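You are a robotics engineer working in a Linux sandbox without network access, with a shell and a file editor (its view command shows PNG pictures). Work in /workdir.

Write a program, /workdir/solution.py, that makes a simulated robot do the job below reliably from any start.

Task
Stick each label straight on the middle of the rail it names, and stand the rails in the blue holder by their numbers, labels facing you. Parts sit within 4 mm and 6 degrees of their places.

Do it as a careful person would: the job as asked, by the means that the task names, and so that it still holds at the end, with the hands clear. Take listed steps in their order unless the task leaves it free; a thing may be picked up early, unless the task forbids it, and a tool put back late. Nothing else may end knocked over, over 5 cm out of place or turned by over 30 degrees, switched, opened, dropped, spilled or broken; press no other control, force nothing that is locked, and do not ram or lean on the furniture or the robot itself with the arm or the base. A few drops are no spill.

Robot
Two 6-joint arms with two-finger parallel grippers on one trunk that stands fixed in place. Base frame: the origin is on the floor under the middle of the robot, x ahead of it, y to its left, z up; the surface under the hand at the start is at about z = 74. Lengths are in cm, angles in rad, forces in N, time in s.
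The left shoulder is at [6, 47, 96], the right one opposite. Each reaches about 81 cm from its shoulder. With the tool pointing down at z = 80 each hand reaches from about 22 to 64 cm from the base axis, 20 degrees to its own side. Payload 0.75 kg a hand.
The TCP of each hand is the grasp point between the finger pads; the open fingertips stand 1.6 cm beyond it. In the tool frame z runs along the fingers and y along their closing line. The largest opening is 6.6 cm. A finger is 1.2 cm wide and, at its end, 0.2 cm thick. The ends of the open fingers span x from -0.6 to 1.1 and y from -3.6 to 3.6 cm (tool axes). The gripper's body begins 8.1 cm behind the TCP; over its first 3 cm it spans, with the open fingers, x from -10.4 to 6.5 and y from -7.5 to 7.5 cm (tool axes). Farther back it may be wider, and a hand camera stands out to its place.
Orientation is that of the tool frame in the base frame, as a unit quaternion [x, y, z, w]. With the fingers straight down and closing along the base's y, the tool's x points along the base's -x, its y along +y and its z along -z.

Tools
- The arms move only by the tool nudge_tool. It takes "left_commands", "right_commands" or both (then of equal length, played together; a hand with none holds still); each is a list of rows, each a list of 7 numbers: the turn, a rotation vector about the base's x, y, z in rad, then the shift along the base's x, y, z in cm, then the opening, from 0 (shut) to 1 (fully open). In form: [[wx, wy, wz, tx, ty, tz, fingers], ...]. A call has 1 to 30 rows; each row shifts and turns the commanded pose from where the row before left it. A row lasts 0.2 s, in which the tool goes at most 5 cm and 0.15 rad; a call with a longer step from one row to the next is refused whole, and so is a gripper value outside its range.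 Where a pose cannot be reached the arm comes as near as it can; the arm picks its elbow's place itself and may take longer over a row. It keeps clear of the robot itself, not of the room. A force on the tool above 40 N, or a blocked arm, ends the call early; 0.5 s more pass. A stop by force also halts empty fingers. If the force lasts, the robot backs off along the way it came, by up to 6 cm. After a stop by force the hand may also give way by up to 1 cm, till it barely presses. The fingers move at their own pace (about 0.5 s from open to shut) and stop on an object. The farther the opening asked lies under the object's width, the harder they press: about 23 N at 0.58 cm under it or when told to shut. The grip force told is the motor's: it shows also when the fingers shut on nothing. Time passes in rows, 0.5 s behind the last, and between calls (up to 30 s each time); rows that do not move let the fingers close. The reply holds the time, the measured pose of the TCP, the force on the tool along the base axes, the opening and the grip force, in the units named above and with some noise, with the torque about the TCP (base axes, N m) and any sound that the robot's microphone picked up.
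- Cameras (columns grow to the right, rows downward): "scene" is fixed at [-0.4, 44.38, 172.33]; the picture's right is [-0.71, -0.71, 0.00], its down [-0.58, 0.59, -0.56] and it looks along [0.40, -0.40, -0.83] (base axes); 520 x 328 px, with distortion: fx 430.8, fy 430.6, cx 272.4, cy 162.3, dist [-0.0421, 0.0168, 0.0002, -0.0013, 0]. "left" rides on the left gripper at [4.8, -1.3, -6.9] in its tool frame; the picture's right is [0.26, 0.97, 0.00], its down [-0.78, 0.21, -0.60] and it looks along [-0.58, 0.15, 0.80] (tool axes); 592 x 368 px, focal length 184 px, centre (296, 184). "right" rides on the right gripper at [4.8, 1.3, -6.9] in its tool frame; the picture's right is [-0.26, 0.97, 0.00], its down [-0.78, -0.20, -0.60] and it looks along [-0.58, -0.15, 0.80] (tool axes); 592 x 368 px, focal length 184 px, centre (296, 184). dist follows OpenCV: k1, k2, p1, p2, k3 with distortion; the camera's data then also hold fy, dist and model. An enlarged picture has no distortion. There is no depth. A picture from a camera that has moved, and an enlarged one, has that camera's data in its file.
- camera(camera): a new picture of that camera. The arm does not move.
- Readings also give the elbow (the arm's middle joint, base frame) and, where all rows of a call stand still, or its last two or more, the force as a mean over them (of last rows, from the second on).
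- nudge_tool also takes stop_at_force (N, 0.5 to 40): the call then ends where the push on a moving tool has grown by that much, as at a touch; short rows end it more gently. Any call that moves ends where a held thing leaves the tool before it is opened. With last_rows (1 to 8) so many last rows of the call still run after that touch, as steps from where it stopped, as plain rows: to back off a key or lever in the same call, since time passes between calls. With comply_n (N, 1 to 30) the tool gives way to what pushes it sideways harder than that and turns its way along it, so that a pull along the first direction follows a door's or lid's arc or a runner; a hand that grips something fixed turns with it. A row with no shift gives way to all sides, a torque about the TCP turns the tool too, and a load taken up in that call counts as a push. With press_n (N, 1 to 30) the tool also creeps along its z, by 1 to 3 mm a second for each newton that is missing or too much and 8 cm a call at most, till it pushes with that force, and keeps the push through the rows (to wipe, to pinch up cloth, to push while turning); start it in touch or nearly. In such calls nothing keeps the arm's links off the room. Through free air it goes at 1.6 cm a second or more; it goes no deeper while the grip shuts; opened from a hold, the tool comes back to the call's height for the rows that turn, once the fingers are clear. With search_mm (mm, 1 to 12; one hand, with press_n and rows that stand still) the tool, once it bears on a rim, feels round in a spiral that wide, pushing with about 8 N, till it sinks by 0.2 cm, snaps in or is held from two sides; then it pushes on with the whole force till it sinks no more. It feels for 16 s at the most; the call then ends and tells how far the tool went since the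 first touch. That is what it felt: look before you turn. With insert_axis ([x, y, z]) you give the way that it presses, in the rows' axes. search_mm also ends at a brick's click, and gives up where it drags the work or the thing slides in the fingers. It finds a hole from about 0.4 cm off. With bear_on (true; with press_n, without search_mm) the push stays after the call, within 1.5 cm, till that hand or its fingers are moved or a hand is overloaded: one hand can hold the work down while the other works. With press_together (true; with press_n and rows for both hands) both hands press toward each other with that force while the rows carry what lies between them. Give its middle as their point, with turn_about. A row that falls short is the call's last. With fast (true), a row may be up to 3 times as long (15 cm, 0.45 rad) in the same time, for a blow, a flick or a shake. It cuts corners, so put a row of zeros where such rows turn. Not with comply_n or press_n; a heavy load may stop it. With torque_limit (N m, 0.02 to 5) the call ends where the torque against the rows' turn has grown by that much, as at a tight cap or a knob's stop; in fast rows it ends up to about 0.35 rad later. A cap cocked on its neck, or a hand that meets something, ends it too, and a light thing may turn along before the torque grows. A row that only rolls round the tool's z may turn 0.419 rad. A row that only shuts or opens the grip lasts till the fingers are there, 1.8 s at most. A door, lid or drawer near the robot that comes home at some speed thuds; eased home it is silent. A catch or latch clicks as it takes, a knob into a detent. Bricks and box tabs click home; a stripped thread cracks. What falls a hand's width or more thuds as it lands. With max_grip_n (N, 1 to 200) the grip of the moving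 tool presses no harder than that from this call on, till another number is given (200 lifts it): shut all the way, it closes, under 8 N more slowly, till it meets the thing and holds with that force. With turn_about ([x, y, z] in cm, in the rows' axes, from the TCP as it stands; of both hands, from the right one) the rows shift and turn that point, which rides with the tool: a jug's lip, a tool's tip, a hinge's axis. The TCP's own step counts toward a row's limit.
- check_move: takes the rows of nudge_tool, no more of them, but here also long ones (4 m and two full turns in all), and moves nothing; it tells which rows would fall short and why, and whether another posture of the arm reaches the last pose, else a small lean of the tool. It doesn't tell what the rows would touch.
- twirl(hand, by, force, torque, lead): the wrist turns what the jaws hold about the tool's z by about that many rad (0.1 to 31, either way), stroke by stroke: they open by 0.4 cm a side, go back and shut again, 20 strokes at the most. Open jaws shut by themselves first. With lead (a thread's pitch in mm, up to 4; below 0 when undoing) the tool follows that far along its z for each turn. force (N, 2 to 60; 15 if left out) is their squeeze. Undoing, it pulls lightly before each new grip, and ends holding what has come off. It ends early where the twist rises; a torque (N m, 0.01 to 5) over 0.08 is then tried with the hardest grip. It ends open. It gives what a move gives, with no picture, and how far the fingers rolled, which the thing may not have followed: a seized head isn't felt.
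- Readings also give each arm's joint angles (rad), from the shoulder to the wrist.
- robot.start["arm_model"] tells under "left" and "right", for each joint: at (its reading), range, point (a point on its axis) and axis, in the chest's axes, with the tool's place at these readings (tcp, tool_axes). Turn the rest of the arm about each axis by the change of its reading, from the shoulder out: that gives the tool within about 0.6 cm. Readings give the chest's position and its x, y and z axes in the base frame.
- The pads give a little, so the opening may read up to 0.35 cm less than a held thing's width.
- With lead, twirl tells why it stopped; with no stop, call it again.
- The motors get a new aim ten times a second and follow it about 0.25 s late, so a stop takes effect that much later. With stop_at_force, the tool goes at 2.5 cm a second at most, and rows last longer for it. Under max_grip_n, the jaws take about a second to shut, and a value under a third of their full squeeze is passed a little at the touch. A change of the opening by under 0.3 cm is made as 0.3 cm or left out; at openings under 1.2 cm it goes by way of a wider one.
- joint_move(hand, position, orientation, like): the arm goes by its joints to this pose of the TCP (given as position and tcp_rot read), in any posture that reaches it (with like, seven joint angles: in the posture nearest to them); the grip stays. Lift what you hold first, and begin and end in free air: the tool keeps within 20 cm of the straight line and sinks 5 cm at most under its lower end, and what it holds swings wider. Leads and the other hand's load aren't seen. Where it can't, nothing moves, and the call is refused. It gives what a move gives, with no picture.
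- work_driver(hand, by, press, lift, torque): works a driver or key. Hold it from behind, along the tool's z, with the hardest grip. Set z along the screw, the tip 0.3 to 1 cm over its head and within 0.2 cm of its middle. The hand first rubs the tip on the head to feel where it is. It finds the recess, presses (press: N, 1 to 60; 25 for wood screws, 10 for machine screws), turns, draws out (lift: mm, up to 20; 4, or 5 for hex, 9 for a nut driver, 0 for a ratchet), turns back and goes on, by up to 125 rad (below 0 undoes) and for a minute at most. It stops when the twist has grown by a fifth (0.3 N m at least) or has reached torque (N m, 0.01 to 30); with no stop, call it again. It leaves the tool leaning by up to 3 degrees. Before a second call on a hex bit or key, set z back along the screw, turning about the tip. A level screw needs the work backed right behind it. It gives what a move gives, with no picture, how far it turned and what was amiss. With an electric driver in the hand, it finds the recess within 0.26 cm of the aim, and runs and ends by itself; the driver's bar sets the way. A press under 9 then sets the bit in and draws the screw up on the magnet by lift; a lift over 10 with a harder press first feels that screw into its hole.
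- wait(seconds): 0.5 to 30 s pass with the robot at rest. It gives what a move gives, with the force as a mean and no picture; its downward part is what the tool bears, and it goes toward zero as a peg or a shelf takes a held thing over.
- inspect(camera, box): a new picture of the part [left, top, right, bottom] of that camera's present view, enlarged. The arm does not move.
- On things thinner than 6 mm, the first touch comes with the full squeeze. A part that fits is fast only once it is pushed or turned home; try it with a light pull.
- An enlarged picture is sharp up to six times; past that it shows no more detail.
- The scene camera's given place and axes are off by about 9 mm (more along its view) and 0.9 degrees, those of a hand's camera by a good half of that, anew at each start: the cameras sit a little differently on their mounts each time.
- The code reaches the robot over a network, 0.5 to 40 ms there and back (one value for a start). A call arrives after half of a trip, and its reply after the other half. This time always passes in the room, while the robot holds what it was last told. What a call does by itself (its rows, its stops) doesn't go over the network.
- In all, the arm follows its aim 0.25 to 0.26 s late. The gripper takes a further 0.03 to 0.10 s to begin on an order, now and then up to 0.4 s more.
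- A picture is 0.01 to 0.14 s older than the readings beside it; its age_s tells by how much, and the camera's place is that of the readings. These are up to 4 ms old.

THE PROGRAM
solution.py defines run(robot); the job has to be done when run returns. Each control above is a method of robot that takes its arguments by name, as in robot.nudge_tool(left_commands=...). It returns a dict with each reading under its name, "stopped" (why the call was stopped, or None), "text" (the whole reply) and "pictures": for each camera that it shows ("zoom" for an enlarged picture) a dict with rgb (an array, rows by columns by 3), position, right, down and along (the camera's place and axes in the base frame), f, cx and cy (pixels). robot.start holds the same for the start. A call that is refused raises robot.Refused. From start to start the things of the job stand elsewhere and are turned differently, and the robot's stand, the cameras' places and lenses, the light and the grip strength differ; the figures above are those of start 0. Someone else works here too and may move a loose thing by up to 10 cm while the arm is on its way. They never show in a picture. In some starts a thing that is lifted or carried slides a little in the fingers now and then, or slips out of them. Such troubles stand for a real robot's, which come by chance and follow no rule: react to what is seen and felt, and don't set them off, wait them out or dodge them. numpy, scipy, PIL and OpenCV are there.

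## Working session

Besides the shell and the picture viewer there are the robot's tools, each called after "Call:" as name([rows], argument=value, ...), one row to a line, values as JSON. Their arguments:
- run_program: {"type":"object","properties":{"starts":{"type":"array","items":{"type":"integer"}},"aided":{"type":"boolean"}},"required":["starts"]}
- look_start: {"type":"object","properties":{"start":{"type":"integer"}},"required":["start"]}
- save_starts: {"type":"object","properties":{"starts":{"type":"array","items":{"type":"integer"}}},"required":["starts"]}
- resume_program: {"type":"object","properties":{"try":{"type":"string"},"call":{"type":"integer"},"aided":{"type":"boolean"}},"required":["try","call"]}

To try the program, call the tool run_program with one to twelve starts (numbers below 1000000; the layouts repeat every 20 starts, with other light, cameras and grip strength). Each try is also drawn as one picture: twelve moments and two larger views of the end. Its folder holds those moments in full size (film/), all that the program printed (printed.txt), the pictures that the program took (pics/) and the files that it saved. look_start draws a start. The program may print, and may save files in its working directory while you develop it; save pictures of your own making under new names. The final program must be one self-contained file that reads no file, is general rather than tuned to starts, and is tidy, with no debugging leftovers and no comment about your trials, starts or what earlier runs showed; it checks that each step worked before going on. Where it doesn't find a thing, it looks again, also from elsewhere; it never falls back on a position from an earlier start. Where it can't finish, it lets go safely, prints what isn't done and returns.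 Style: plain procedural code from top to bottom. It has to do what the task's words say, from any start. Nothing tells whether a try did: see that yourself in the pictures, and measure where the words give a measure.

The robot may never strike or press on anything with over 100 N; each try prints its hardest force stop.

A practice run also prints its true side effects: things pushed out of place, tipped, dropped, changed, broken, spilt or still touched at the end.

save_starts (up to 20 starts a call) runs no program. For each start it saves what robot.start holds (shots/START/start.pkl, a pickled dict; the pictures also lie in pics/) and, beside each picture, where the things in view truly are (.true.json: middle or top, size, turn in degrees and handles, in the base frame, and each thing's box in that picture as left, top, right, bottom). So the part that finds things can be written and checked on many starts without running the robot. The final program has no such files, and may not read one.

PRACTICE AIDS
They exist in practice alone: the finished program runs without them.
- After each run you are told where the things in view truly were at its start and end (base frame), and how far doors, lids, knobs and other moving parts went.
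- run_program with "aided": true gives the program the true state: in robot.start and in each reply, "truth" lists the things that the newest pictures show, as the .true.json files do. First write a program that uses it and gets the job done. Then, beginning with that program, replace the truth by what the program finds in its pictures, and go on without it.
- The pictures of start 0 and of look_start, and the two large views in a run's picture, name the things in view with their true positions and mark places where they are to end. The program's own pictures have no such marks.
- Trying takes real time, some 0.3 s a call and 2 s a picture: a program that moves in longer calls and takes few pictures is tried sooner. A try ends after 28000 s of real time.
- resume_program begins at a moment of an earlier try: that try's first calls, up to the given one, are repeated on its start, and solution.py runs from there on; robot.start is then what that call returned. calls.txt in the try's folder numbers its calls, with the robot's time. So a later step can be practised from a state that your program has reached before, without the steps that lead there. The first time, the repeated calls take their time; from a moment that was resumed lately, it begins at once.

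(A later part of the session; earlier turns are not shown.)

```bash
cd /workdir && cat src/b_see.py src/c_things.py
```

```text
# ---------------------------------------------------------------- edges in pictures

FINGER_EDGES = [((0.83, 0.16, 1.6), (1.67, 1.9, -2.5), 20), ((0.85, 0.01, 1.5), (-0.124, 0, 1.47), 8),
                ((-0.124, 0, 1.47), (-1.718, 0.434, -2.995), 20)]
FINGER_HULLS = [[(0.85, 0, 1.55), (0.83, 0.16, 1.6), (-0.15, 0, 1.5), (1.67, 1.9, -2.5), (1.65, 0.4, -2.5),
                 (-3.05, 0.8, -6.7), (-3.05, 3, -6.7), (2.05, 2.8, -4.5)],
                [(1.65, 0.4, -2.5), (1.75, 2.4, -2.7), (2.65, 0.5, -3.6), (2.65, 2.4, -3.6), (2.95, 0.6, -4.4),
                 (2.95, 2.5, -4.4), (2.75, 0.7, -6), (2.75, 2.7, -6), (-1.25, 0.7, -6.7), (-1.25, 3, -6.7)]]


def camera_frame(picture):
    U, _, V = np.linalg.svd(np.stack([picture["right"], picture["down"], picture["along"]], 1))
    return frame(U @ V, picture["position"])


def look(hand, box=None):
    """A picture of the hand's camera, or an enlarged part of its view."""
    if box is None:
        picture = S["robot"].camera(camera=hand)["pictures"][hand]
    else:
        picture = S["robot"].inspect(camera=hand, box=[int(v) for v in box])["pictures"]["zoom"]
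    q = joints(hand)
    view = dict(picture, hand=hand, q=q, gap=gap(hand),
                read=camera_frame(picture) @ inv(S["mount"][hand]) @ inv(forward(hand, q)),
                light=cv2.GaussianBlur(picture["rgb"].astype(np.float32), (0, 0), 0.7) + 12)
    view["hidden"] = finger_mask(view)
    log_view(view)  # DEV
    return view


def mount(hand, x=None):
    e = value(hand + " camera", x)
    return S["mount"][hand] @ small_move(e)


def camera_pose(view, x=None):
    hand, q = view["hand"], view["q"]
    return view["read"] @ forward(hand, q + joint_errors(hand, q, x)) @ mount(hand, x)


def pixels(view, points):
    """Where points given in the camera's axes appear."""
    depth = np.maximum(points[..., 2:], 0.5)
    return view["f"] * points[..., :2] / depth + [view["cx"] - 0.5, view["cy"] - 0.5]


def sample(image, uv, outside=None):
    uv = uv.astype(np.float32)
    border = cv2.BORDER_REPLICATE if outside is None else cv2.BORDER_CONSTANT
    return cv2.remap(image, uv[..., 0], uv[..., 1], cv2.INTER_LINEAR, borderMode=border, borderValue=outside or 0)


def on_finger(points, side, opening):
    return (np.array(points, float) + [0, opening / 2, 0]) * [1, side, 1]


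def cover(view, mask, points, grow=0):
    """Paint the outline of points given in the camera's axes into a mask."""
    hull = cv2.convexHull(np.clip(pixels(view, points), -20000, 20000).astype(np.int32))
    cv2.fillConvexPoly(mask, hull, 1)
    if grow:
        cv2.polylines(mask, [hull], True, 1, int(2 * grow * view["f"] / 184) + 1)


def finger_mask(view):
    mask = np.zeros(view["rgb"].shape[:2], np.uint8)
    for side in (1, -1):
        for hull in FINGER_HULLS:
            cover(view, mask, apply(inv(mount(view["hand"])), on_finger(hull, side, view["gap"])), 2.5)
    return mask


def edge(a, b, inside, sign, count):
    """Points on an edge; each row: place, direction, way to the inside, +1 / -1 / 0 for a
    brighter / darker / unknown inside."""
    a, b = np.array(a, float), np.array(b, float)
    along = unit(b - a)
    inward = unit(inside - a - ((inside - a) @ along) * along)
    return np.array([np.r_[a + (b - a) * (k + 0.5) / count, along, inward, sign] for k in range(count)])


def outline(corners, sign, spacing=0.25, sides=(0, 1, 2, 3)):
    C = np.array(corners, float)
    return np.vstack([edge(C[k], C[(k + 1) % 4], C.mean(0), sign, max(2, int(norm(C[k] - C[(k + 1) % 4]) / spacing)))
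                      for k in sides])


def rectangle(x0, x1, y0, y1, z=0):
    return [(x0, y0, z), (x1, y0, z), (x1, y1, z), (x0, y1, z)]


def moved(model, T):
    return np.c_[apply(T, model[:, :3]), model[:, 3:6] @ T[:3, :3].T, model[:, 6:9] @ T[:3, :3].T, model[:, 9]]


def find_edges(view, model, T, radius, hidden):
    """The strongest edge across each model point: its place, normal, weight, and if it's in sight."""
    points = apply(T, model[:, :3])
    uv = pixels(view, points)
    along = pixels(view, apply(T, model[:, :3] + 0.01 * model[:, 3:6])) - uv
    along /= norm(along, axis=1)[:, None] + 1e-9
    normal = np.c_[-along[:, 1], along[:, 0]]
    inward = pixels(view, apply(T, model[:, :3] + 0.01 * model[:, 6:9])) - uv
    normal *= np.where((inward * normal).sum(1) < 0, -1, 1)[:, None]
    s = np.arange(-radius - 1, radius + 1.01, 0.5)
    across = uv[:, None] + s[None, :, None] * normal[:, None]
    profile = sum(sample(view["light"], across + k * along[:, None]) for k in (-1.5, 0, 1.5)) / 3
    slope, s = (profile[:, 4:] - profile[:, :-4]) / profile.mean(1, keepdims=True), s[2:-2]
    strength = np.where(model[:, 9:] * slope.mean(2) < 0, 0, np.sqrt((slope ** 2).mean(2)))
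    low, mid, high = strength[:, :-2], strength[:, 1:-1], strength[:, 2:]
    peaks = np.sqrt(mid) * (mid >= np.maximum(low, high)) * (1 - 0.4 * (s[1:-1] / radius) ** 2)
    best = (np.arange(len(model)), peaks.argmax(1))
    low, mid, high = low[best], mid[best], high[best]
    offset = s[1:-1][best[1]] + 0.25 * np.clip((low - high) / np.minimum(low - 2 * mid + high, -1e-6), -1, 1)
    found = uv + offset[:, None] * normal
    size = np.array(view["rgb"].shape[1::-1])
    seen = (uv > 2).all(1) & (uv < size - 3).all(1) & (points[:, 2] > 1)
    if hidden is not None:
        seen &= sample(hidden, np.stack([uv, found], 1)).max(1) == 0
    return found, normal, seen * (peaks[best] > 0) * np.clip((mid - 0.025) / 0.08, 0, 1), seen


def fit_edges(view, model, expected, spread, radii, hidden, start=None):
    """The pose, in the camera's axes, that lays the model on the picture's edges.  spread is the
    covariance of the expected pose."""
    T, stiffness = (expected if start is None else start), inv(spread)
    for radius in radii:
        found, normal, weight, seen = find_edges(view, model, T, radius, hidden)
        for share in (0.6, 0.4, 0.3, 0.25):
            points = apply(T, model[:, :3])
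            error = ((pixels(view, points) - found) * normal).sum(1)
            depth = np.maximum(points[:, 2:], 0.5)
            slope = (np.c_[normal, -(normal * points[:, :2]).sum(1) / depth[:, 0]] * view["f"] / depth) @ T[:3, :3]
            J = np.c_[slope, np.cross(model[:, :3], slope)]
            scale = max(0.7, radius * share)
            w = weight / (1 + (error / scale) ** 2) ** 2 / (4 * scale ** 2)
            information = J.T @ (J * w[:, None])
            T = T @ small_move(-np.linalg.solve(information + stiffness,
                                                J.T @ (w * error) + stiffness @ difference(expected, T)))
    good = (weight > 0.2) & (np.abs(error) < 1.2)
    return dict(pose=T, information=information, good=good, seen=seen, count=good.sum(),
                share=good.sum() / max(seen.sum(), 1))


def search_edges(view, model, expected, spread, hidden):
    """Like fit_edges, but from several first guesses where the expected pose is vague."""
    points = model[::7, :3]
    uv = pixels(view, apply(expected, points))
    inside = (uv > 0).all(1) & (uv < view["rgb"].shape[1::-1]).all(1)
    root, chance = np.linalg.cholesky(spread), np.random.default_rng(0)
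    guesses = [expected @ small_move(root @ chance.normal(size=6)) for _ in range(24)]
    blur = np.mean([norm(pixels(view, apply(T, points)) - uv, axis=1)[inside].mean() for T in guesses]
                   ) if inside.any() else 0
    radii = [r for r in (12, 8, 5) if r < 2.5 * blur + 3] + [3, 2, 2]
    best = fit_edges(view, model, expected, 4 * spread, radii, hidden)
    for T in guesses[:int(np.clip(2 * blur - 6, 0, 24))]:
        if best["share"] > 0.85 and best["count"] > 40:
            break
        best = max(best, fit_edges(view, model, expected, 4 * spread, radii, hidden, T), key=lambda f: f["count"])
    return best


def measure(view, model, pose_of, names, hidden, slack=(0.05, 0.003), least=(30, 0.55), accept=None):
    """Find a model near where the filter expects it in the picture, and learn from that."""
    if len(model) < least[0]:
        return False
    expected, H = sensitivity(pose_of, names, S["x"])
    floor = np.diag(np.repeat(slack, 3) ** 2)
    fit = search_edges(view, model, expected, H @ S["P"] @ H.T + 4 * floor, hidden)
    fit["noise"] = inv(fit["information"] + np.diag([0.01] * 3 + [1] * 3)) + floor
    ok = (fit["count"] >= least[0] and fit["share"] >= least[1] and (accept is None or accept(fit))
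          and learn(pose_of, names, fit["pose"], fit["noise"]))
    note(view, model, fit, names, ok)  # DEV
    return ok


def fingers_model(opening):
    return np.vstack([edge(*on_finger([a, b, (0.15, 0.6, -0.6)], side, opening), -1, count)[1:-1]
                      for side in (1, -1) for a, b, count in FINGER_EDGES])


def measure_fingers(view):
    hand = view["hand"]
    return measure(view, fingers_model(view["gap"]), lambda x: inv(mount(hand, x)), [hand + " camera"],
                   None, (0.015, 0.002), (50, 0.6))


# ---------------------------------------------------------------- the things

RAIL_LENGTH = {"grey": 15.0, "oak": 18.0, "white": 21.0, "walnut": 24.0}
RAIL_WIDTH, RAIL_THICKNESS = 5.5, 1.8
LABEL_PITCH, DISPENSER_HEIGHT = 6.0, 7.55
POCKET_PITCH, HOLDER_HEIGHT, POCKET_FLOOR = 7.17, 4.8, 0.8
SWATCH = (-0.07, 1.75, 1.07, 2.78)
LABEL_MODEL = np.vstack([outline(rectangle(-2, 2, -3, 3), 1), outline(rectangle(*SWATCH), -1)])
ON_FACE = shift(z=RAIL_THICKNESS / 2)
PLATFORM = (shift(-15, 0, 80.5), np.array([33.0, 60.0, 3.0]))       # the robot's own


def place(name, x=None):
    """Frame of a thing on the table: x to its right, y along it or away from its front."""
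    px, py, yaw = value(name, x)
    height = DISPENSER_HEIGHT if name == "dispenser" else 0 if name == "holder" else RAIL_THICKNESS / 2
    return shift(px, py, value("table", x)[0] + height) @ about_z(yaw)


def set_place(name, T, spread=(0.3, 0.3, 0.02)):
    add_unknown(name, [T[0, 3], T[1, 3], yaw_of(T[:2, 0])], spread)
    S["where"][name] = "table"


def label_slot(k):
    return shift((k - 1.5) * LABEL_PITCH)


def pocket(number, x=None):
    return place("holder", x) @ shift((number - 2.5) * POCKET_PITCH, 0, POCKET_FLOOR)


def standing(name, x=None):
    """Frame of a rail that stands in its pocket with the label to the front."""
    return pocket(S["number"][name], x) @ shift(z=RAIL_LENGTH[name] / 2) @ about_x(np.pi / 2)


def in_hand(x=None):
    return S["grasp"] @ small_move(value("slip", x))


def pose(name):
    where = S["where"][name]
    return place(name) if where == "table" else standing(name) if where == "holder" else tool_pose(where) @ in_hand()


def shape(name):
    """The boxes that make up a thing: middle and half sizes."""
    if name == "holder":
        return [(shift(z=2.4), np.array([14.75, 2.0, 2.4])), (shift(z=0.4), np.array([17.2, 3.3, 0.4]))]
    if name == "dispenser":
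        return [(shift(0, 4.15, -3.8), np.array([12.5, 4.75, 3.75]))]
    return [(np.eye(4), np.array([RAIL_WIDTH, RAIL_LENGTH[name], RAIL_THICKNESS]) / 2)]


def boxes(but=()):
    return [PLATFORM] + [(pose(name) @ B, half) for name in S["where"] if name not in but for B, half in shape(name)]


def corners(half):
    return np.array([(a, b, c) for a in (1, -1) for b in (1, -1) for c in (1, -1)]) * half


def blocked(eye, points, obstacles, grow):
    """Which points are hidden from the eye by one of the boxes."""
    hit = np.zeros(points.shape[:-1], bool)
    for B, half in obstacles:
        start = apply(inv(B), eye)
        way = apply(inv(B), points) - start + 1e-9
        near, far = (-np.sign(way) * (half + grow) - start) / way, (np.sign(way) * (half + grow) - start) / way
        hit |= np.maximum(near.max(-1), 0) < np.minimum(far.min(-1), 1)
    return hit


def model_of(name):
    """All the edges of a thing."""
    if name == "dispenser":
        parts = [outline(rectangle(-11.95, 11.95, -0.6, 8.38), 1, 0.4, (1, 2, 3))]
        parts += [moved(LABEL_MODEL, label_slot(k)) for k in S["slots"]]
    elif name == "holder":
        parts = [outline(rectangle(-14.73, 14.73, -2, 2, HOLDER_HEIGHT), 0, 0.5, (1, 2, 3)),
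                 outline(rectangle(-17.2, 17.2, -3.3, 3.3, POCKET_FLOOR), 0, 0.8)]
        for k in range(4):
            middle = shift((k - 1.5) * POCKET_PITCH)
            parts += [moved(outline(rectangle(-3.11, 3.11, -1.21, 1.21, HOLDER_HEIGHT), -1, 0.35), middle),
                      moved(outline(rectangle(-1.53, 1.53, 1.12, 3.97, 2.0), 1), middle @ about_x(np.pi / 2))]
    else:
        ends = corners(shape(name)[0][1])
        parts = [edge(a, b, np.zeros(3), 0, int(norm(a - b) * (2.5 if a[1] != b[1] else 4)))[1:-1]
                 for a in ends for b in ends if (a != b).sum() == 1 and (a >= b).all()]
        if name in S["on rail"]:
            parts.append(moved(label_model(name), S["on rail"][name]))
    return np.vstack(parts)


def label_model(name):
    """A label's edges; on the white rail only the swatch stands out."""
    return outline(rectangle(*SWATCH), -1, 0.12) if name == "white" else LABEL_MODEL


def in_sight(view, name, T, model):
    """The part of a thing's model that nothing hides when the thing is at T."""
    eye, points = camera_pose(view)[:3, 3], apply(T, model[:, :3])
    own = [(T @ B, half) for B, half in shape(name)]
    return model[~blocked(eye, points, own, -0.04) & ~blocked(eye, points, boxes([name]), 0.15)]


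# ---------------------------------------------------------------- finding things by colour

# lightness, warmth and greenness (logarithms of colour ratios) less those of the table, and their spreads
COLOURS = {"table": ((-0.05, 0, 0), (0.4, 0.1, 0.03)), "walnut": ((-0.45, 0.25, -0.14), (0.25, 0.09, 0.04)),
           "white": ((0.62, 0, -0.095), (0.18, 0.12, 0.035)), "oak": ((0.06, 0.59, -0.055), (0.3, 0.12, 0.04)),
           "grey": ((-0.1, -0.045, -0.1), (0.22, 0.08, 0.03)), "holder": ((-0.3, -0.95, -0.17), (0.5, 0.22, 0.07))}
KINDS = list(COLOURS) + ["other", "unseen"]
CELL = 0.5
GRID = np.stack(np.meshgrid(np.arange(0, 90, CELL), np.arange(-90, 70, CELL)), -1)


def tones(light):
    r, g, b = np.moveaxis(np.log(light - 8), -1, 0)
    return np.stack([(r + g + b) / 3, r - b, g - (r + b) / 2], -1)


def kinds(view):
    """For each pixel, the index in KINDS of what it looks like."""
    if "kinds" not in view:
        c = tones(cv2.GaussianBlur(view["light"], (0, 0), 1))
        green = (c[..., 2] > 0.055) & (np.abs(c[..., 1] - 0.1) < 0.3) & (view["hidden"] == 0)
        if green.mean() > 0.04:
            S["table tones"][view["hand"]] = np.median(c[green], axis=0)
        c = c - S["table tones"][view["hand"]]
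        unlike = [norm((c - mean) / spread, axis=2) for mean, spread in COLOURS.values()]
        view["kinds"] = np.argmin(unlike + [np.full(green.shape, 2.7)], axis=0).astype(np.uint8)
        view["kinds"][view["hidden"] > 0] = KINDS.index("unseen")
    return view["kinds"]


def kinds_at(view, points):
    """The kinds that are seen at points given in the camera's axes."""
    uv = pixels(view, points).astype(np.float32)
    uv[points[..., 2] < 1] = -9
    return cv2.remap(kinds(view), uv[..., 0], uv[..., 1], cv2.INTER_NEAREST, borderValue=KINDS.index("unseen"))


def from_above(view, height, but):
    """The picture's kinds laid on a level plane over the table."""
    points = np.dstack([GRID, np.full(GRID.shape[:2], value("table")[0] + height)])
    C = camera_pose(view)
    plan = kinds_at(view, apply(inv(C), points))
    slanting = norm(points - C[:3, 3], axis=2) > 2.2 * (C[2, 3] - points[0, 0, 2])
    plan[slanting | blocked(C[:3, 3], points, boxes(but), 0)] = KINDS.index("unseen")
    return plan


def spot(view, name):
    """Where in the picture a patch of the thing's colour and size lies; None if nowhere."""
    if name == "holder":
        kind, height, inner, outer = "holder", 3.0, (14.5, 1.8), (19.0, 5.0)
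    elif name == "dispenser":
        kind, height, inner, outer = "white", DISPENSER_HEIGHT, (11.6, 4.2), (12.6, 5.1)
    else:
        half = shape(name)[0][1][:2]
        kind, height, inner, outer = name, RAIL_THICKNESS, half - 0.3, half + 0.7
    plan = from_above(view, height, [name])
    alike = (plan == KINDS.index(kind)).astype(np.float32)
    inside = 2 * alike - (plan != KINDS.index("unseen"))
    around = np.float32([{"table": 1, "oak": 0, "walnut": 0, "unseen": 0, kind: -2}.get(k, -1) for k in KINDS])[plan]
    if alike.sum() * CELL ** 2 < 1.5 * inner[0] * inner[1]:
        return None
    steps = np.arange(-44, 45) * CELL
    square, best = np.stack(np.meshgrid(steps, steps), -1), (1.0, None)
    for yaw in rad(np.arange(-180, 0, 4)):
        local = square @ about_z(yaw)[:2, :2]
        off = np.abs(local)
        body, ring = (off < inner).all(2), (off < np.add(outer, 1.5)).all(2) & (off > outer).any(2)
        if name == "dispenser":
            ring &= local[..., 1] > -inner[1]       # the labels stand out there
        elif name in S["on rail"]:
            body &= (off > (2.3, 3.3)).any(2)
        filled, framed = cv2.filter2D(inside, -1, body / body.sum()), cv2.filter2D(around, -1, ring / ring.sum())
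        score = (filled + framed) * (filled > 0.55) * (framed > 0.25)
        if score.max() > best[0]:
            best = score.max(), shift(*GRID.reshape(-1, 2)[score.argmax()]) @ about_z(yaw)
    if best[1] is None:
        return None
    return best[1] @ (shift(y=-3.7) if name == "dispenser" else np.eye(4))


def looks_like(view, name, T):
    """Whether the ends of a thing at T, in the camera's axes, would lie on pixels of its colour."""
    if name == "holder":
        kind, points = name, [(x, y, HOLDER_HEIGHT) for x in (11, 12, 13, 14) for y in (-1.6, 1.6)]
    elif name == "dispenser":
        kind, points = "white", [(x, y, 0) for x in (8, 9, 10, 11) for y in (4, 5, 6, 7.5)]
    else:
        kind, points = name, [(x, RAIL_LENGTH[name] / 2 - y, 0.9) for x in (-2, 0, 2) for y in (0.6, 1.4, 2.2, 3.5)]
    points = apply(T, np.r_[points, np.multiply(points, (1, -1, 1) if name in RAIL_LENGTH else (-1, 1, 1))])
    C = camera_pose(view)
    seen = kinds_at(view, points[None])[0][~blocked(C[:3, 3], apply(C, points), boxes([name]), 0.3)]
    return (seen == KINDS.index(kind)).sum() >= 0.75 * (seen != KINDS.index("unseen")).sum()


def refine(view, name, fits=None):
    """Measure a thing near its known place; given a list, only put the fit in there."""
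    def accept(fit):
        alike = looks_like(view, name, fit["pose"])
        if alike and fits is not None:
            fits.append(fit)
        return alike and fits is None

    hand, way = view["hand"], camera_pose(view)[:3, 3] - place(name)[:3, 3]
    return way[2] > 0.45 * norm(way) and measure(
        view, in_sight(view, name, place(name), model_of(name)), lambda x: inv(camera_pose(view, x)) @ place(name, x),
        [hand, hand + " camera", name, "table"], view["hidden"], least=(60, 0.62), accept=accept)


def discover(view, name):
    """Look for a thing anywhere in the picture; if it isn't where it was, forget its old place."""
    guess, hand, fits = spot(view, name), view["hand"], []
    if guess is None:
        return False
    known = S["where"].get(name) == "table"
    if known and name in RAIL_LENGTH and guess[:2, 0] @ place(name)[:2, 0] < 0:
        guess = guess @ about_z(np.pi)
    before = S["x"].copy(), S["P"].copy(), dict(S["index"]), dict(S["where"])
    for half_turn in (0, np.pi) if name in S["on rail"] else (0,):
        set_place(name, guess @ about_z(half_turn), (0.7, 0.7, 0.04))
        refine(view, name, fits)
    S["x"], S["P"], S["index"], S["where"] = before
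    fit = max(fits, key=lambda f: f["count"], default=None)
    if fit is None or fit["share"] < 0.7:
        return False
    finding = (lambda x: inv(camera_pose(view, x)) @ place(name, x), [hand, hand + " camera", name, "table"],
               fit["pose"], fit["noise"])
    if not (known and learn(*finding)):
        set_place(name, camera_pose(view) @ fit["pose"], (5, 5, 0.3))
        learn(*finding)
    return True


def find(view, name):
    return (S["where"].get(name) == "table" and refine(view, name)) or discover(view, name)


def begin(robot):
    S.clear()
    S.update({"robot": robot, "reading": robot.start, "x": np.zeros(0), "P": np.zeros((0, 0)), "slots": [0, 1, 2, 3],
              "label in hand": None, "to clutter": np.where(GRID[..., 0] < 50, 50 - GRID[..., 0], 0)})
    S.update({key: {} for key in ("index", "grip", "lag", "lead", "mount", "where", "on rail", "table tones")})
    add_unknown("table", [74.0], [0.15])
    for hand in HANDS:
        S["grip"][hand], S["lag"][hand], S["lead"][hand] = 1.0, FRICTION_LAG.copy(), np.zeros(6)
        S["mount"][hand] = inv(forward(hand, joints(hand))) @ camera_frame(robot.start["pictures"][hand])
        S["table tones"][hand] = np.array([4.7, 0.1, 0.1])
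        add_unknown(hand, np.zeros(8), [0.008, 0.012, 0.012, 0.03, 0.025, 0.05, 0.004, 0.006])
        add_unknown(hand + " camera", np.zeros(6), [0.3, 0.3, 0.7, 0.008, 0.008, 0.008])
```

```bash
cd /workdir && cat src/d_room.py src/e_survey.py
```

```text
# ---------------------------------------------------------------- keeping clear

# balls (x, y, z, radius) that fill a shut finger, the hand and a label held by its end
FINGER_BALLS = np.array([(0.05, 0.1, 1.4, 0.2), (0.7, 0.1, 1.4, 0.2), (-0.2, 0.3, 0.5, 0.3), (0.8, 0.35, 0.5, 0.35),
                         (-0.4, 0.5, -0.6, 0.45), (0.8, 0.6, -0.6, 0.55), (-0.7, 0.8, -2, 0.7), (0.9, 1, -2, 0.9),
                         (-1, 1.3, -4, 1.2), (1.5, 1.4, -4, 1.4), (-1.3, 1.6, -6.3, 1.6), (1.3, 1.6, -6.3, 1.6)])
HAND_BALLS = np.array([(x, y, -9.4, 1.7) for x in (-1, 1.2) for y in (-6.2, -3.7, -1.2, 1.2, 3.7, 6.2)]
                      + [(5.4, -1.3, -7.7, 1.6), (5.4, 1.3, -7.7, 1.6), (-8.6, 0, -11.9, 2.9), (-4.8, 0, -13, 2.4),
                         (0, 0, -12.5, 3.2), (0, 0, -16, 3.6), (0, 0, -20, 3.8)])
LABEL_BALLS = np.array([(x, 0, z, 0.6) for x in (-1.2, 0.4, 2) for z in (2.6, 4.4, 6.2)])
CLUTTER_TOP = 101.0
WRIST_BEND = 0.25       # the wrist is kept this far from straight, where the robot can't steer it


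def map_table(views):
    """From several pictures: how far each cell is from the table's rim, and from unknown things on it."""
    plans = np.array([from_above(view, 0, ()) for view in views])
    green = cv2.morphologyEx(np.uint8((plans == KINDS.index("table")).any(0)), cv2.MORPH_OPEN, np.ones((5, 5)))
    _, parts, sizes, _ = cv2.connectedComponentsWithStats(green)
    top = np.zeros_like(green)
    cv2.fillConvexPoly(top, cv2.convexHull(cv2.findNonZero(np.uint8(parts == 1 + sizes[1:, 4].argmax()))), 1)
    clutter = top * (1 - green) * (plans != KINDS.index("unseen")).any(0)
    clutter = cv2.morphologyEx(clutter, cv2.MORPH_OPEN, np.ones((9, 9)))
    S["to rim"], S["to clutter"] = (cv2.distanceTransform(m, cv2.DIST_L2, 5) * CELL for m in (top, 1 - clutter))


def on_map(name, points):
    cells = np.clip(np.rint((points[:, :2] - GRID[0, 0]) / CELL).astype(int), 0, np.array(GRID.shape[1::-1]) - 1)
    return S[name][cells[:, 1], cells[:, 0]]


def rail_balls(name, T):
    end = RAIL_LENGTH[name] / 2 - 0.7
    middles = apply(T, [(x, y, 0) for x in (-2.05, 0, 2.05) for y in np.linspace(-end, end, int(end) + 2)])
    return np.c_[middles, np.full(len(middles), 0.9)]


def room(but=(), more=()):
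    """The boxes to keep clear of, stacked for room_around."""
    frames, halves = zip(*boxes(but), *more)
    return inv(np.array(frames)), np.array(halves)


def room_around(balls, obstacles):
    """Each ball's distance from the boxes and from the unknown things."""
    frames, halves = obstacles
    points = balls[:, :3]
    out = np.abs(points @ frames[:, :3, :3].transpose(0, 2, 1) + frames[:, None, :3, 3]) - halves[:, None]
    to_boxes = (norm(np.maximum(out, 0), axis=2) + np.minimum(out.max(2), 0)).min(0)
    return np.minimum(to_boxes, np.maximum(on_map("to clutter", points), points[:, 2] - CLUTTER_TOP)) - balls[:, 3]


def clearance(hand, q, obstacles, opening, load=None):
    """How near the arm, and the balls that it carries, come to anything.  The fingers' ends may be at the table."""
    q = q + joint_errors(hand, q)
    T, shoulder = forward(hand, q), SHOULDER[hand]
    finger = FINGER_BALLS + (0, opening / 2, 0, 0)
    tool = np.vstack([finger, finger * (1, -1, 1, 1), HAND_BALLS] + ([] if load is None else [load]))
    tool[:, :3] = apply(T, tool[:, :3])
    elbow = apply(shift(*shoulder) @ about_z(q[0]) @ about_y(q[1] + ELBOW_BEND), (0, 0, UPPER_ARM))
    forearm = np.c_[np.linspace(elbow, apply(T, (0, 0, -HAND)), 6), np.full(6, 3.6)]
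    trunk = np.vstack([np.c_[np.linspace(shoulder, elbow, 7)[:6], [4.5, 4, 3.5, 3, 3, 3]], (*shoulder[:2], 87, 7)])
    to_self = norm(tool[:, None, :3] - trunk[:, :3], axis=2) - tool[:, 3:] - trunk[:, 3]
    body = tool[2 * len(finger):2 * len(finger) + len(HAND_BALLS)]
    return min(room_around(np.vstack([tool, forearm]), obstacles).min(), to_self.min(),
               (body[:, 2] - body[:, 3]).min() - value("table")[0], tool[:, 2].min() - value("table")[0] + 1.5)


def reach(hand, T):
    """Joint readings for a pose at which the arm works well; None if there are none."""
    q = joints_for(hand, T)
    return q if q is not None and q[4] > WRIST_BEND and q[2] > 0.55 and max(abs(q[3]), abs(q[5])) < 2.97 else None


def passage(hand, poses, obstacles, opening, load=None, step=2.5):
    """The least clearance on the straight way through the poses; -9 if the arm can't go that way."""
    ends = [reach(hand, T) for T in poses]
    path = None if any(q is None for q in ends) else line(hand, poses, step)
    if path is None or any(q[4] < WRIST_BEND for q in path):
        return -9
    return min(clearance(hand, q, obstacles, opening, load) for q in ends[:1] + path)


def held_by(hand):
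    return [name for name, where in S["where"].items() if where == hand]


def route(hand, goal, margin):
    """A joint path to a pose that keeps clear of everything, rising over things where needed."""
    held = held_by(hand)
    load = rail_balls(held[0], in_hand()) if held else LABEL_BALLS if S["label in hand"] and hand == "right" else None
    obstacles, opening = room(held), max(gap(hand), S["grip"][hand] * FULL_GAP)
    start, end = joints(hand), joints_for(hand, goal)
    if end is None:
        return None
    ends = [(forward(hand, q), clearance(hand, q, obstacles, opening, load)) for q in (start, end)]

    def clear(path):
        for q in path:
            T = forward(hand, q)
            needed = min([margin] + [near - 0.3 + 0.1 * norm(T[:3, 3] - E[:3, 3]) for E, near in ends])
            if q[4] < min(WRIST_BEND, start[4] - 0.05) or clearance(hand, q, obstacles, opening, load) < needed:
                return False
        return True

    def by_joints(*stops):
        return [q for a, b in zip(stops, stops[1:])
                for q in np.linspace(a, b, int(np.abs((b - a) * (50, 50, 40, 20, 25, 12)).max() / 2.5) + 2)[1:]]

    here = tool_pose(hand)
    rises = sorted(((a, b) for a in (0, 4, 8, 14, 20) for b in (0, 4, 8, 14, 20)), key=sum)
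    for a, b in rises if held else ():
        path = line(hand, [here, shift(z=a) @ here, shift(z=b) @ goal, goal], 2.5)
        if path and clear(path):
            return path
    for a, b in rises:
        up, down = line(hand, [here, shift(z=a) @ here]), line(hand, [shift(z=b) @ goal] * 2 + [goal])
        if up and down and clear(path := up + by_joints(up[-1], down[0]) + down):
            return path
    chance = np.random.default_rng(0)
    for _ in range(300):
        stops = [q + chance.normal((0, -0.3, -0.1, 0, 0.2, 0), (0.2, 0.2, 0.2, 0.3, 0.3, 0.3)) for q in (start, end)]
        stops = np.clip(stops, JOINT_RANGE[0] + 0.1, JOINT_RANGE[1] - 0.1)
        if clear(stops) and clear(path := by_joints(start, *stops, end)):
            return path
    return None


def travel(hand, goal, within=0.4, margin=2.0):
    path = route(hand, goal, margin)
    if path is None:
        raise Trouble(f"the {hand} arm finds no free way")
    if not follow(hand, path, 2.6 if held_by(hand) else 4.5):
        raise Trouble(f"the {hand} arm was stopped on its way")
    settle(hand, path[-1], within)


# ---------------------------------------------------------------- looking round

# TCP (y toward the arm's own side), heading toward the middle, pitch and roll in degrees
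LOOKOUTS = [((32, 15, 106), 20, 92, 0), ((36, 10, 104), 0, 92, -90), ((38, 33, 104), 0, 88, -90),
            ((40, 25, 104), 15, 75, 0), ((32, 47, 106), 0, 92, 0)]
MORE_LOOKOUTS = [((40, 55, 104), 0, 80, -90), ((34, 8, 100), 60, 85, 0), ((34, 25, 100), 0, 108, 0),
                 ((42, 40, 105), 10, 68, 0), ((42, 10, 104), 25, 72, 0), ((34, 30, 100), 30, 95, 90)]
FINGER_BOX = (148, 92, 444, 276)
THINGS = ("holder", "dispenser", *RAIL_LENGTH)
NUMERALS = {1: [[(0.15, 0.72), (0.52, 0.92), (0.52, 0.08)], [(0.12, 0.08), (0.92, 0.08)]],
            2: [[(0.14, 0.72), (0.27, 0.9), (0.7, 0.9), (0.84, 0.7), (0.66, 0.48), (0.14, 0.08), (0.9, 0.08)]],
            3: [[(0.14, 0.75), (0.3, 0.92), (0.7, 0.92), (0.83, 0.72), (0.6, 0.53), (0.38, 0.53), (0.7, 0.5),
                 (0.86, 0.28), (0.7, 0.08), (0.28, 0.08), (0.1, 0.25)]],
            4: [[(0.7, 0.02), (0.7, 0.93), (0.1, 0.29), (0.98, 0.29)]]}


def lookout(hand, where, heading, pitch, roll):
    side = 1 if hand == "left" else -1
    return shift(where[0], side * where[1], where[2]) @ pointing(-side * rad(heading), rad(pitch), -side * rad(roll))


def park(hand):
    travel(hand, lookout(hand, *LOOKOUTS[-1]), 1.5)


def take_turn(hand):
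    """The arms work one at a time: the other one waits over its own side."""
    if S.get("working") not in (hand, None):
        park(S["working"])
    S["working"] = hand


def scan(view, names):
    """Measure the named things in a picture, the known ones first; returns those that it shows."""
    return [name for name in sorted(names, key=lambda n: n not in S["where"]) if find(view, name)]


def survey():
    """Find everything, and learn on the way how the arms and cameras really sit."""
    for hand in HANDS:
        park(hand)
    views = []
    for lookouts in (LOOKOUTS, MORE_LOOKOUTS):
        for hand in ("right", "left"):
            for k, stand in enumerate(lookouts):
                if lookouts is MORE_LOOKOUTS and len(S["where"]) == len(THINGS):
                    break
                take_turn(hand)
                travel(hand, lookout(hand, *stand), 1.5)
                if k < 4:
                    set_grip(hand, (3.5, FULL_GAP)[k % 2])
                    measure_fingers(look(hand, FINGER_BOX))
                    set_grip(hand, FULL_GAP)
                views.append(look(hand))
                scan(views[-1], THINGS)
    missing = [name for name in THINGS if name not in S["where"]]
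    if "holder" in missing or "dispenser" in missing:
        raise Trouble("can't find the " + " or the ".join(missing))
    map_table(views)


def viewpoints(hand, point, distance):
    """Free poses from which the camera looks down at a point, the best first."""
    radial, obstacles = yaw_of(point - SHOULDER[hand]), room()
    load = LABEL_BALLS if S["label in hand"] and hand == "right" else None
    for pitch in (95, 80, 65):
        for heading, roll in ((0, 0), (0, 90), (0, -90), (45, 0), (-45, 0), (45, 90), (-45, -90)):
            T = shift(*point) @ pointing(radial + rad(heading), rad(pitch), rad(roll)) @ shift(z=-distance)
            q = reach(hand, T)
            if q is not None and clearance(hand, q, obstacles, FULL_GAP, load) > 3:
                yield T


def search(name, hands):
    """Look for a thing that isn't where it was: from over its last place, then from all the lookouts."""
    last = place(name)[:3, 3] if name in S["index"] else np.array([35.0, 0, 75])
    stands = [(hand, T) for hand in hands for T in list(viewpoints(hand, last, 24))[:2]]
    stands += [(hand, lookout(hand, *stand)) for hand in hands for stand in LOOKOUTS + MORE_LOOKOUTS]
    for hand, T in stands:
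        take_turn(hand)
        travel(hand, T, 1.5)
        view = look(hand)
        if discover(view, name):
            scan(view, [other for other, where in S["where"].items() if where == "table" and other != name])
            return
    raise Trouble(f"can't find the {name}")


def doubt(name):
    """Allow for a thing having shifted a little."""
    i = S["index"][name]
    S["P"][i, i] += np.diag(np.square((0.5, 0.5, 0.04)))


def sight(hand, name):
    """Measure a thing afresh; True if the picture fixes its place well."""
    doubt(name)
    view = look(hand)
    if not find(view, name):
        return False
    _, H = sensitivity(lambda x: inv(camera_pose(view, x)) @ place(name, x), [hand, hand + " camera", name], S["x"])
    return np.diag(H @ S["P"] @ H.T)[:2].max() < 0.15 ** 2


def best_match(cost):
    """The one-to-one pairing of rows with columns that costs least."""
    return min(permutations(range(len(cost))), key=lambda p: sum(row[k] for row, k in zip(cost, p)))


def label_patch(view, T, area):
    """The tones in a part of the label that lies at T."""
    x, y = np.meshgrid(np.linspace(*area[:2], 24), np.linspace(*area[2:], 32))
    return tones(sample(view["light"], pixels(view, apply(inv(camera_pose(view)) @ T, np.dstack([x, y, 0 * x])))))


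def read_labels(views):
    """Which rail each label names, by its swatch, and which number it bears."""
    numerals = []
    for strokes in NUMERALS.values():
        canvas = np.zeros((32, 24), np.uint8)
        cv2.polylines(canvas, [np.int32(np.multiply(s, (24, 32))) for s in strokes], False, 255, 4)
        numerals.append(cv2.GaussianBlur(np.float32(canvas), (0, 0), 1.5).ravel())
    colour_cost, number_cost = np.zeros((4, 4)), np.zeros((4, 4))
    for k in range(4):
        T = place("dispenser") @ label_slot(k)
        clear = [view for view in views if (kinds_at(view, apply(
            inv(camera_pose(view)) @ T, [rectangle(-2, 2, 1, 3)])) != KINDS.index("unseen")).all()]
        if not clear:
            return False
        for view in clear:
            paper = np.median(label_patch(view, T, (-1.9, -1.7, -2.5, 2.5)), axis=(0, 1))
            swatch = np.median(label_patch(view, T, (0.3, 1.4, 1.4, 2.4)), axis=(0, 1)) - paper
            colour_cost[k] += [norm((swatch + COLOURS["white"][0] - COLOURS[name][0]) * (1, 2, 2))
                               for name in RAIL_LENGTH]
            ink = -label_patch(view, T, (-1.62, -0.3, 1.1, 2.78))[..., 0].ravel()
            number_cost[k] -= np.corrcoef(ink, numerals)[0, 1:]
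    names = [list(RAIL_LENGTH)[k] for k in best_match(colour_cost)]
    S["slot"] = {name: k for k, name in enumerate(names)}
    S["number"] = {name: k + 1 for name, k in zip(names, best_match(number_cost))}
    say(colour_cost.round(1).tolist(), number_cost.round(1).tolist(), S["number"])  # DEV
    return True


def study_labels():
    """Look closely at the labels from several sides, which also trues up the right arm."""
    take_turn("right")
    views = []
    for heading, pitch, roll, distance in ((0, 95, 0, 14), (35, 70, 0, 14), (-35, 75, 90, 14), (10, 75, 90, 9),
                                           (-35, 75, 0, 14), (0, 85, 0, 20), (0, 85, -90, 18), (0, 70, 0, 20)):
        T = place("dispenser") @ pointing(rad(90 + heading), rad(pitch), rad(roll)) @ shift(-2, 0, -distance)
        if passage("right", [T, T], room(), FULL_GAP) > 2:
            travel("right", T, 1.0)
            before, view = place("dispenser"), look("right")
            if not find(view, "dispenser"):
                search("dispenser", ["right"])
            views = views + [view] if norm(difference(before, place("dispenser"))[:2]) < 1.5 else []
            if len(views) >= 3 and read_labels(views):
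                return
    if not read_labels(views):
        raise Trouble("can't read the labels")
```

```bash
cd /workdir && cat src/f_plan.py src/g_rails.py src/dev.py exp.py off.py last.sh
```

```text
# ---------------------------------------------------------------- planning

UP = shift(z=5)
ENOUGH = 0.6        # the least clearance of a planned move that the cameras guide


def grasp_pose(along, pitch, roll=0):
    """The tool in a rail's frame, across its width and leaning toward its lower end."""
    return shift(y=along) @ pointing(-np.pi / 2, rad(pitch), roll) @ shift(*-TIP)


def raising(name, T, twist):
    """Poses of a rail that is tipped up over its lower end, turned by twist and lifted."""
    hinge = shift(0, -RAIL_LENGTH[name] / 2, -RAIL_THICKNESS / 2)
    return [shift(z=0.25 * min(a / 20, 1) + max(a - 70, 0) / 10) @ T @ hinge @ about_z(twist * a / 90)
            @ about_x(rad(a)) @ inv(hinge) for a in range(0, 91, 10)]


def over_pocket(name, height):
    """An upright rail with its lower end this high over the holder's top."""
    return shift(z=HOLDER_HEIGHT - POCKET_FLOOR + height) @ standing(name)


def way_to_holder(name, T, twist):
    upright = raising(name, T, twist)[-1]
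    return [upright, shift(z=over_pocket(name, 2.5)[2, 3] - upright[2, 3]) @ upright, over_pocket(name, 2.5)]


def end_grasps(name):
    """The hands and grasps with which the rail can be put in its pocket."""
    found, obstacles = [], room([name])
    for hand, pitch in product(("right", "left"), (65, 55, 75, 85)):
        G = grasp_pose(RAIL_LENGTH[name] / 2 - 1.6, pitch)
        seated = standing(name) @ G
        if passage(hand, [over_pocket(name, 2.5) @ G, seated, seated @ shift(z=-4)], obstacles, 6.2) > 0.1:
            found.append((hand, G))
    return found


def plan_standing(name, T, grasps):
    """Hand, grasp and twist that take a rail lying at T to its pocket; None if there are none."""
    obstacles = room([name])
    for hand, G in grasps:
        if passage(hand, [UP @ T @ G, T @ G], obstacles, FULL_GAP) < ENOUGH:
            continue
        load = rail_balls(name, inv(G))
        for twist in rad((0, 40, -40, 80, -80)):
            poses = [R @ G for R in raising(name, T, twist)[1:-1] + way_to_holder(name, T, twist)]
            if passage(hand, [T @ G] + poses, obstacles, RAIL_WIDTH, load, 4) > 0.4:
                return hand, G, twist
    return None


# ---------------------------------------------------------------- handling the rails

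def holds_rail(hand):
    return abs(gap(hand) - RAIL_WIDTH) < 0.35


def sight_held(hand, name):
    """Measure how the rail lies in the hand."""
    i = S["index"]["slip"]
    S["P"][i, i] += np.diag(np.square((0.03, 0.25, 0.15, 0.03, 0.005, 0.008)))
    view = look(hand)
    return measure(view, in_sight(view, name, pose(name), model_of(name)), lambda x: inv(mount(hand, x)) @ in_hand(x),
                   ["slip", hand + " camera"], view["hidden"], least=(40, 0.5)), view


def take(hand, name, G):
    take_turn(hand)
    set_grip(hand, FULL_GAP)
    travel(hand, UP @ place(name) @ G)
    say(sight(hand, name))
    slide(hand, shift(z=2.2) @ place(name) @ G)
    say(sight(hand, name))
    slide(hand, place(name) @ G, within=0.15)
    S["grasp"] = inv(G)
    set_grip(hand, 0)
    show("shut", hand)
    S["where"][name] = hand
    add_unknown("slip", np.zeros(6), (0.05, 0.2, 0.2, 0.02, 0.01, 0.01))


def stand(name, plan):
    hand, G, twist = plan
    take(hand, name, G)
    T = place(name)
    say(sight_held(hand, name)[0], value("slip"))
    slide(hand, *[R @ G for R in raising(name, T, twist)[1:]], step=2.0, within=None)
    say(sight_held(hand, name)[0], value("slip")); tell(name + " rail")
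    slide(hand, *[R @ inv(in_hand()) for R in way_to_holder(name, T, twist)[1:]], step=2.0, within=0.2)
    for height in (1.5, 0.6, -0.6, -2, -3.5, -4.1):
        ok, view = sight_held(hand, name)
        cover(view, view["hidden"], apply(inv(mount(hand)) @ in_hand(), corners(shape(name)[0][1])), 2)
        say(ok, value("slip"), refine(view, "holder"), difference(standing(name), pose(name)))
        slide(hand, over_pocket(name, height) @ inv(in_hand()), step=1.0, within=0.1 if height > 0 else None)
        show(f"h {height}", hand); tell(name + " rail")
    set_grip(hand, 6.3)
    S["where"][name] = "holder"
    slide(hand, tool_pose(hand) @ shift(z=-4), within=None)
    look(hand); tell(name + " rail"); say(standing(name)[:3, 3])


# ---- development helpers
import pickle
np.set_printoptions(precision=3,suppress=True,linewidth=170)
VIEWS={}; NOTES=[]; DEV=dict(n=0,tag='',save=True)
def log_view(v):
    DEV['n']+=1; v['name']=n=f"{DEV['n']:03d}{DEV['tag']}"; v['x']=S['x'].copy(); v['index']=dict(S['index']); VIEWS[n]=v
def note(v,model,fit,names,ok):
    what=[n for n in names if n not in HANDS and 'camera' not in n and n!='table'] or ['fingers']
    NOTES.append(f"{v.get('name')} {'+'.join(what)} {'ok' if ok else 'NO'} {fit['count']} {fit['share']:.2f}")
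    v.setdefault('marks',[]).append((pixels(v,apply(fit['pose'],model[:,:3])),fit['good'],fit['seen'],ok))
def drawn(v):
    im=v['rgb'][...,::-1].copy()
    for uv,good,seen,ok in v.get('marks',[]):
        for j,u in enumerate(uv):
            col=((0,255,0) if ok else (0,255,255)) if good[j] else (0,0,255) if seen[j] else (255,0,0)
            if np.abs(u).max()<3000: cv2.circle(im,tuple(int(x) for x in u*16),10,col,-1,cv2.LINE_AA,4)
    return im
def proj(pic,P):
    d=np.atleast_2d(P)-pic['position']; z=d@pic['along']
    return np.stack([pic['f']*(d@pic['right'])/z+pic['cx'],pic['f']*(d@pic['down'])/z+pic['cy']],-1)
def zoom_scene(n,P,half=28):
    u,v=proj(S['robot'].start['pictures']['scene'],P)[0]; r=S['robot'].inspect(camera='scene',box=[int(b) for b in [max(0,u-half*1.58),max(0,v-half),min(520,u+half*1.58),min(328,v+half)]])
    cv2.imwrite(n+'.png',r['pictures']['zoom']['rgb'][...,::-1]); return r
def truth(name,r=None):
    for t in (r or S['robot'].wait(seconds=.5)).get('truth',[]):
        if t['name']==name: return t
def dump():
    pickle.dump({k:v for k,v in S.items() if k not in('robot','views')},open('state.pkl','wb'))
    pickle.dump({n:{k:a for k,a in v.items() if k not in('light','kinds','marks')} for n,v in VIEWS.items()},open('views.pkl','wb'))
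    for n,v in VIEWS.items(): cv2.imwrite(n+'.jpg',drawn(v),[cv2.IMWRITE_JPEG_QUALITY,92])
    open('notes.txt','w').write('\n'.join(NOTES)+'\n')
def say(*a): print(f"[{S['reading']['time']:.0f}s #{DEV['n']}]",*a)
def show(n,h='right'):
    r=S['reading']; say(n,tool_pose(h)[:3,3].round(2),r[h+'_ft_force'],'gap',r[h+'_finger_gap'],r[h+'_grip_force'],r['stopped'] or '',{k:v for k,v in r.items() if 'sound' in k or 'short' in k or 'heard' in k} or '')
def tell(name):
    t=truth(name); say('  truth',name,t and (t['centre'],t['yaw'],t['tilt'],t['foot_top_z']))
def run(robot):
    begin(robot)
    try:
        survey(); study_labels()
        for name in ('grey','walnut'):
            gs=end_grasps(name); say(name,[(h,round(np.degrees(np.arcsin(-G[2,2])))) for h,G in gs])
            for f in (0,np.pi):
                plan=plan_standing(name,place(name)@about_z(f),gs)
                if plan: break
            if not plan: say('no plan'); continue
            value(name)[2]+=f; say(plan[0],plan[2]); stand(name,plan)
    finally: dump()
import glob,sys,pickle,time
exec(''.join(open(f).read() for f in sorted(glob.glob('/workdir/src/[a-z]_*.py'))+['/workdir/src/dev.py']))
def load(run):
    S.clear(); S.update(pickle.load(open(f'/workdir/runs/{run}/state.pkl','rb')))
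    V=pickle.load(open(f'/workdir/runs/{run}/views.pkl','rb'))
    for k,v in V.items(): v['light']=cv2.GaussianBlur(v['rgb'].astype(np.float32),(0,0),.7)+12; v['name']=k
    return V
def montage(ims,cols,scale=1,out='v/m1.png'):
    ims=[cv2.resize(i,None,fx=scale,fy=scale,interpolation=cv2.INTER_AREA) for i in ims]; h=max(i.shape[0] for i in ims); w=max(i.shape[1] for i in ims)
    M=np.zeros((h*((len(ims)+cols-1)//cols),w*cols,3),np.uint8)
    for k,i in enumerate(ims): M[k//cols*h:k//cols*h+i.shape[0],k%cols*w:k%cols*w+i.shape[1]]=i
    cv2.imwrite(out,M)
PAL=np.array([(60,160,60),(30,50,110),(255,255,255),(0,160,255),(130,130,130),(255,60,0),(200,0,200),(0,0,0)],np.uint8)
d=$(ls -d runs/* | tail -1); c=$1; s=$2; shift 2; python3 tools_montage.py v/m1.png $c $s $(for n in "$@"; do echo $d/$n.png; done); echo $d; tail -1 $d/calls.txt
```

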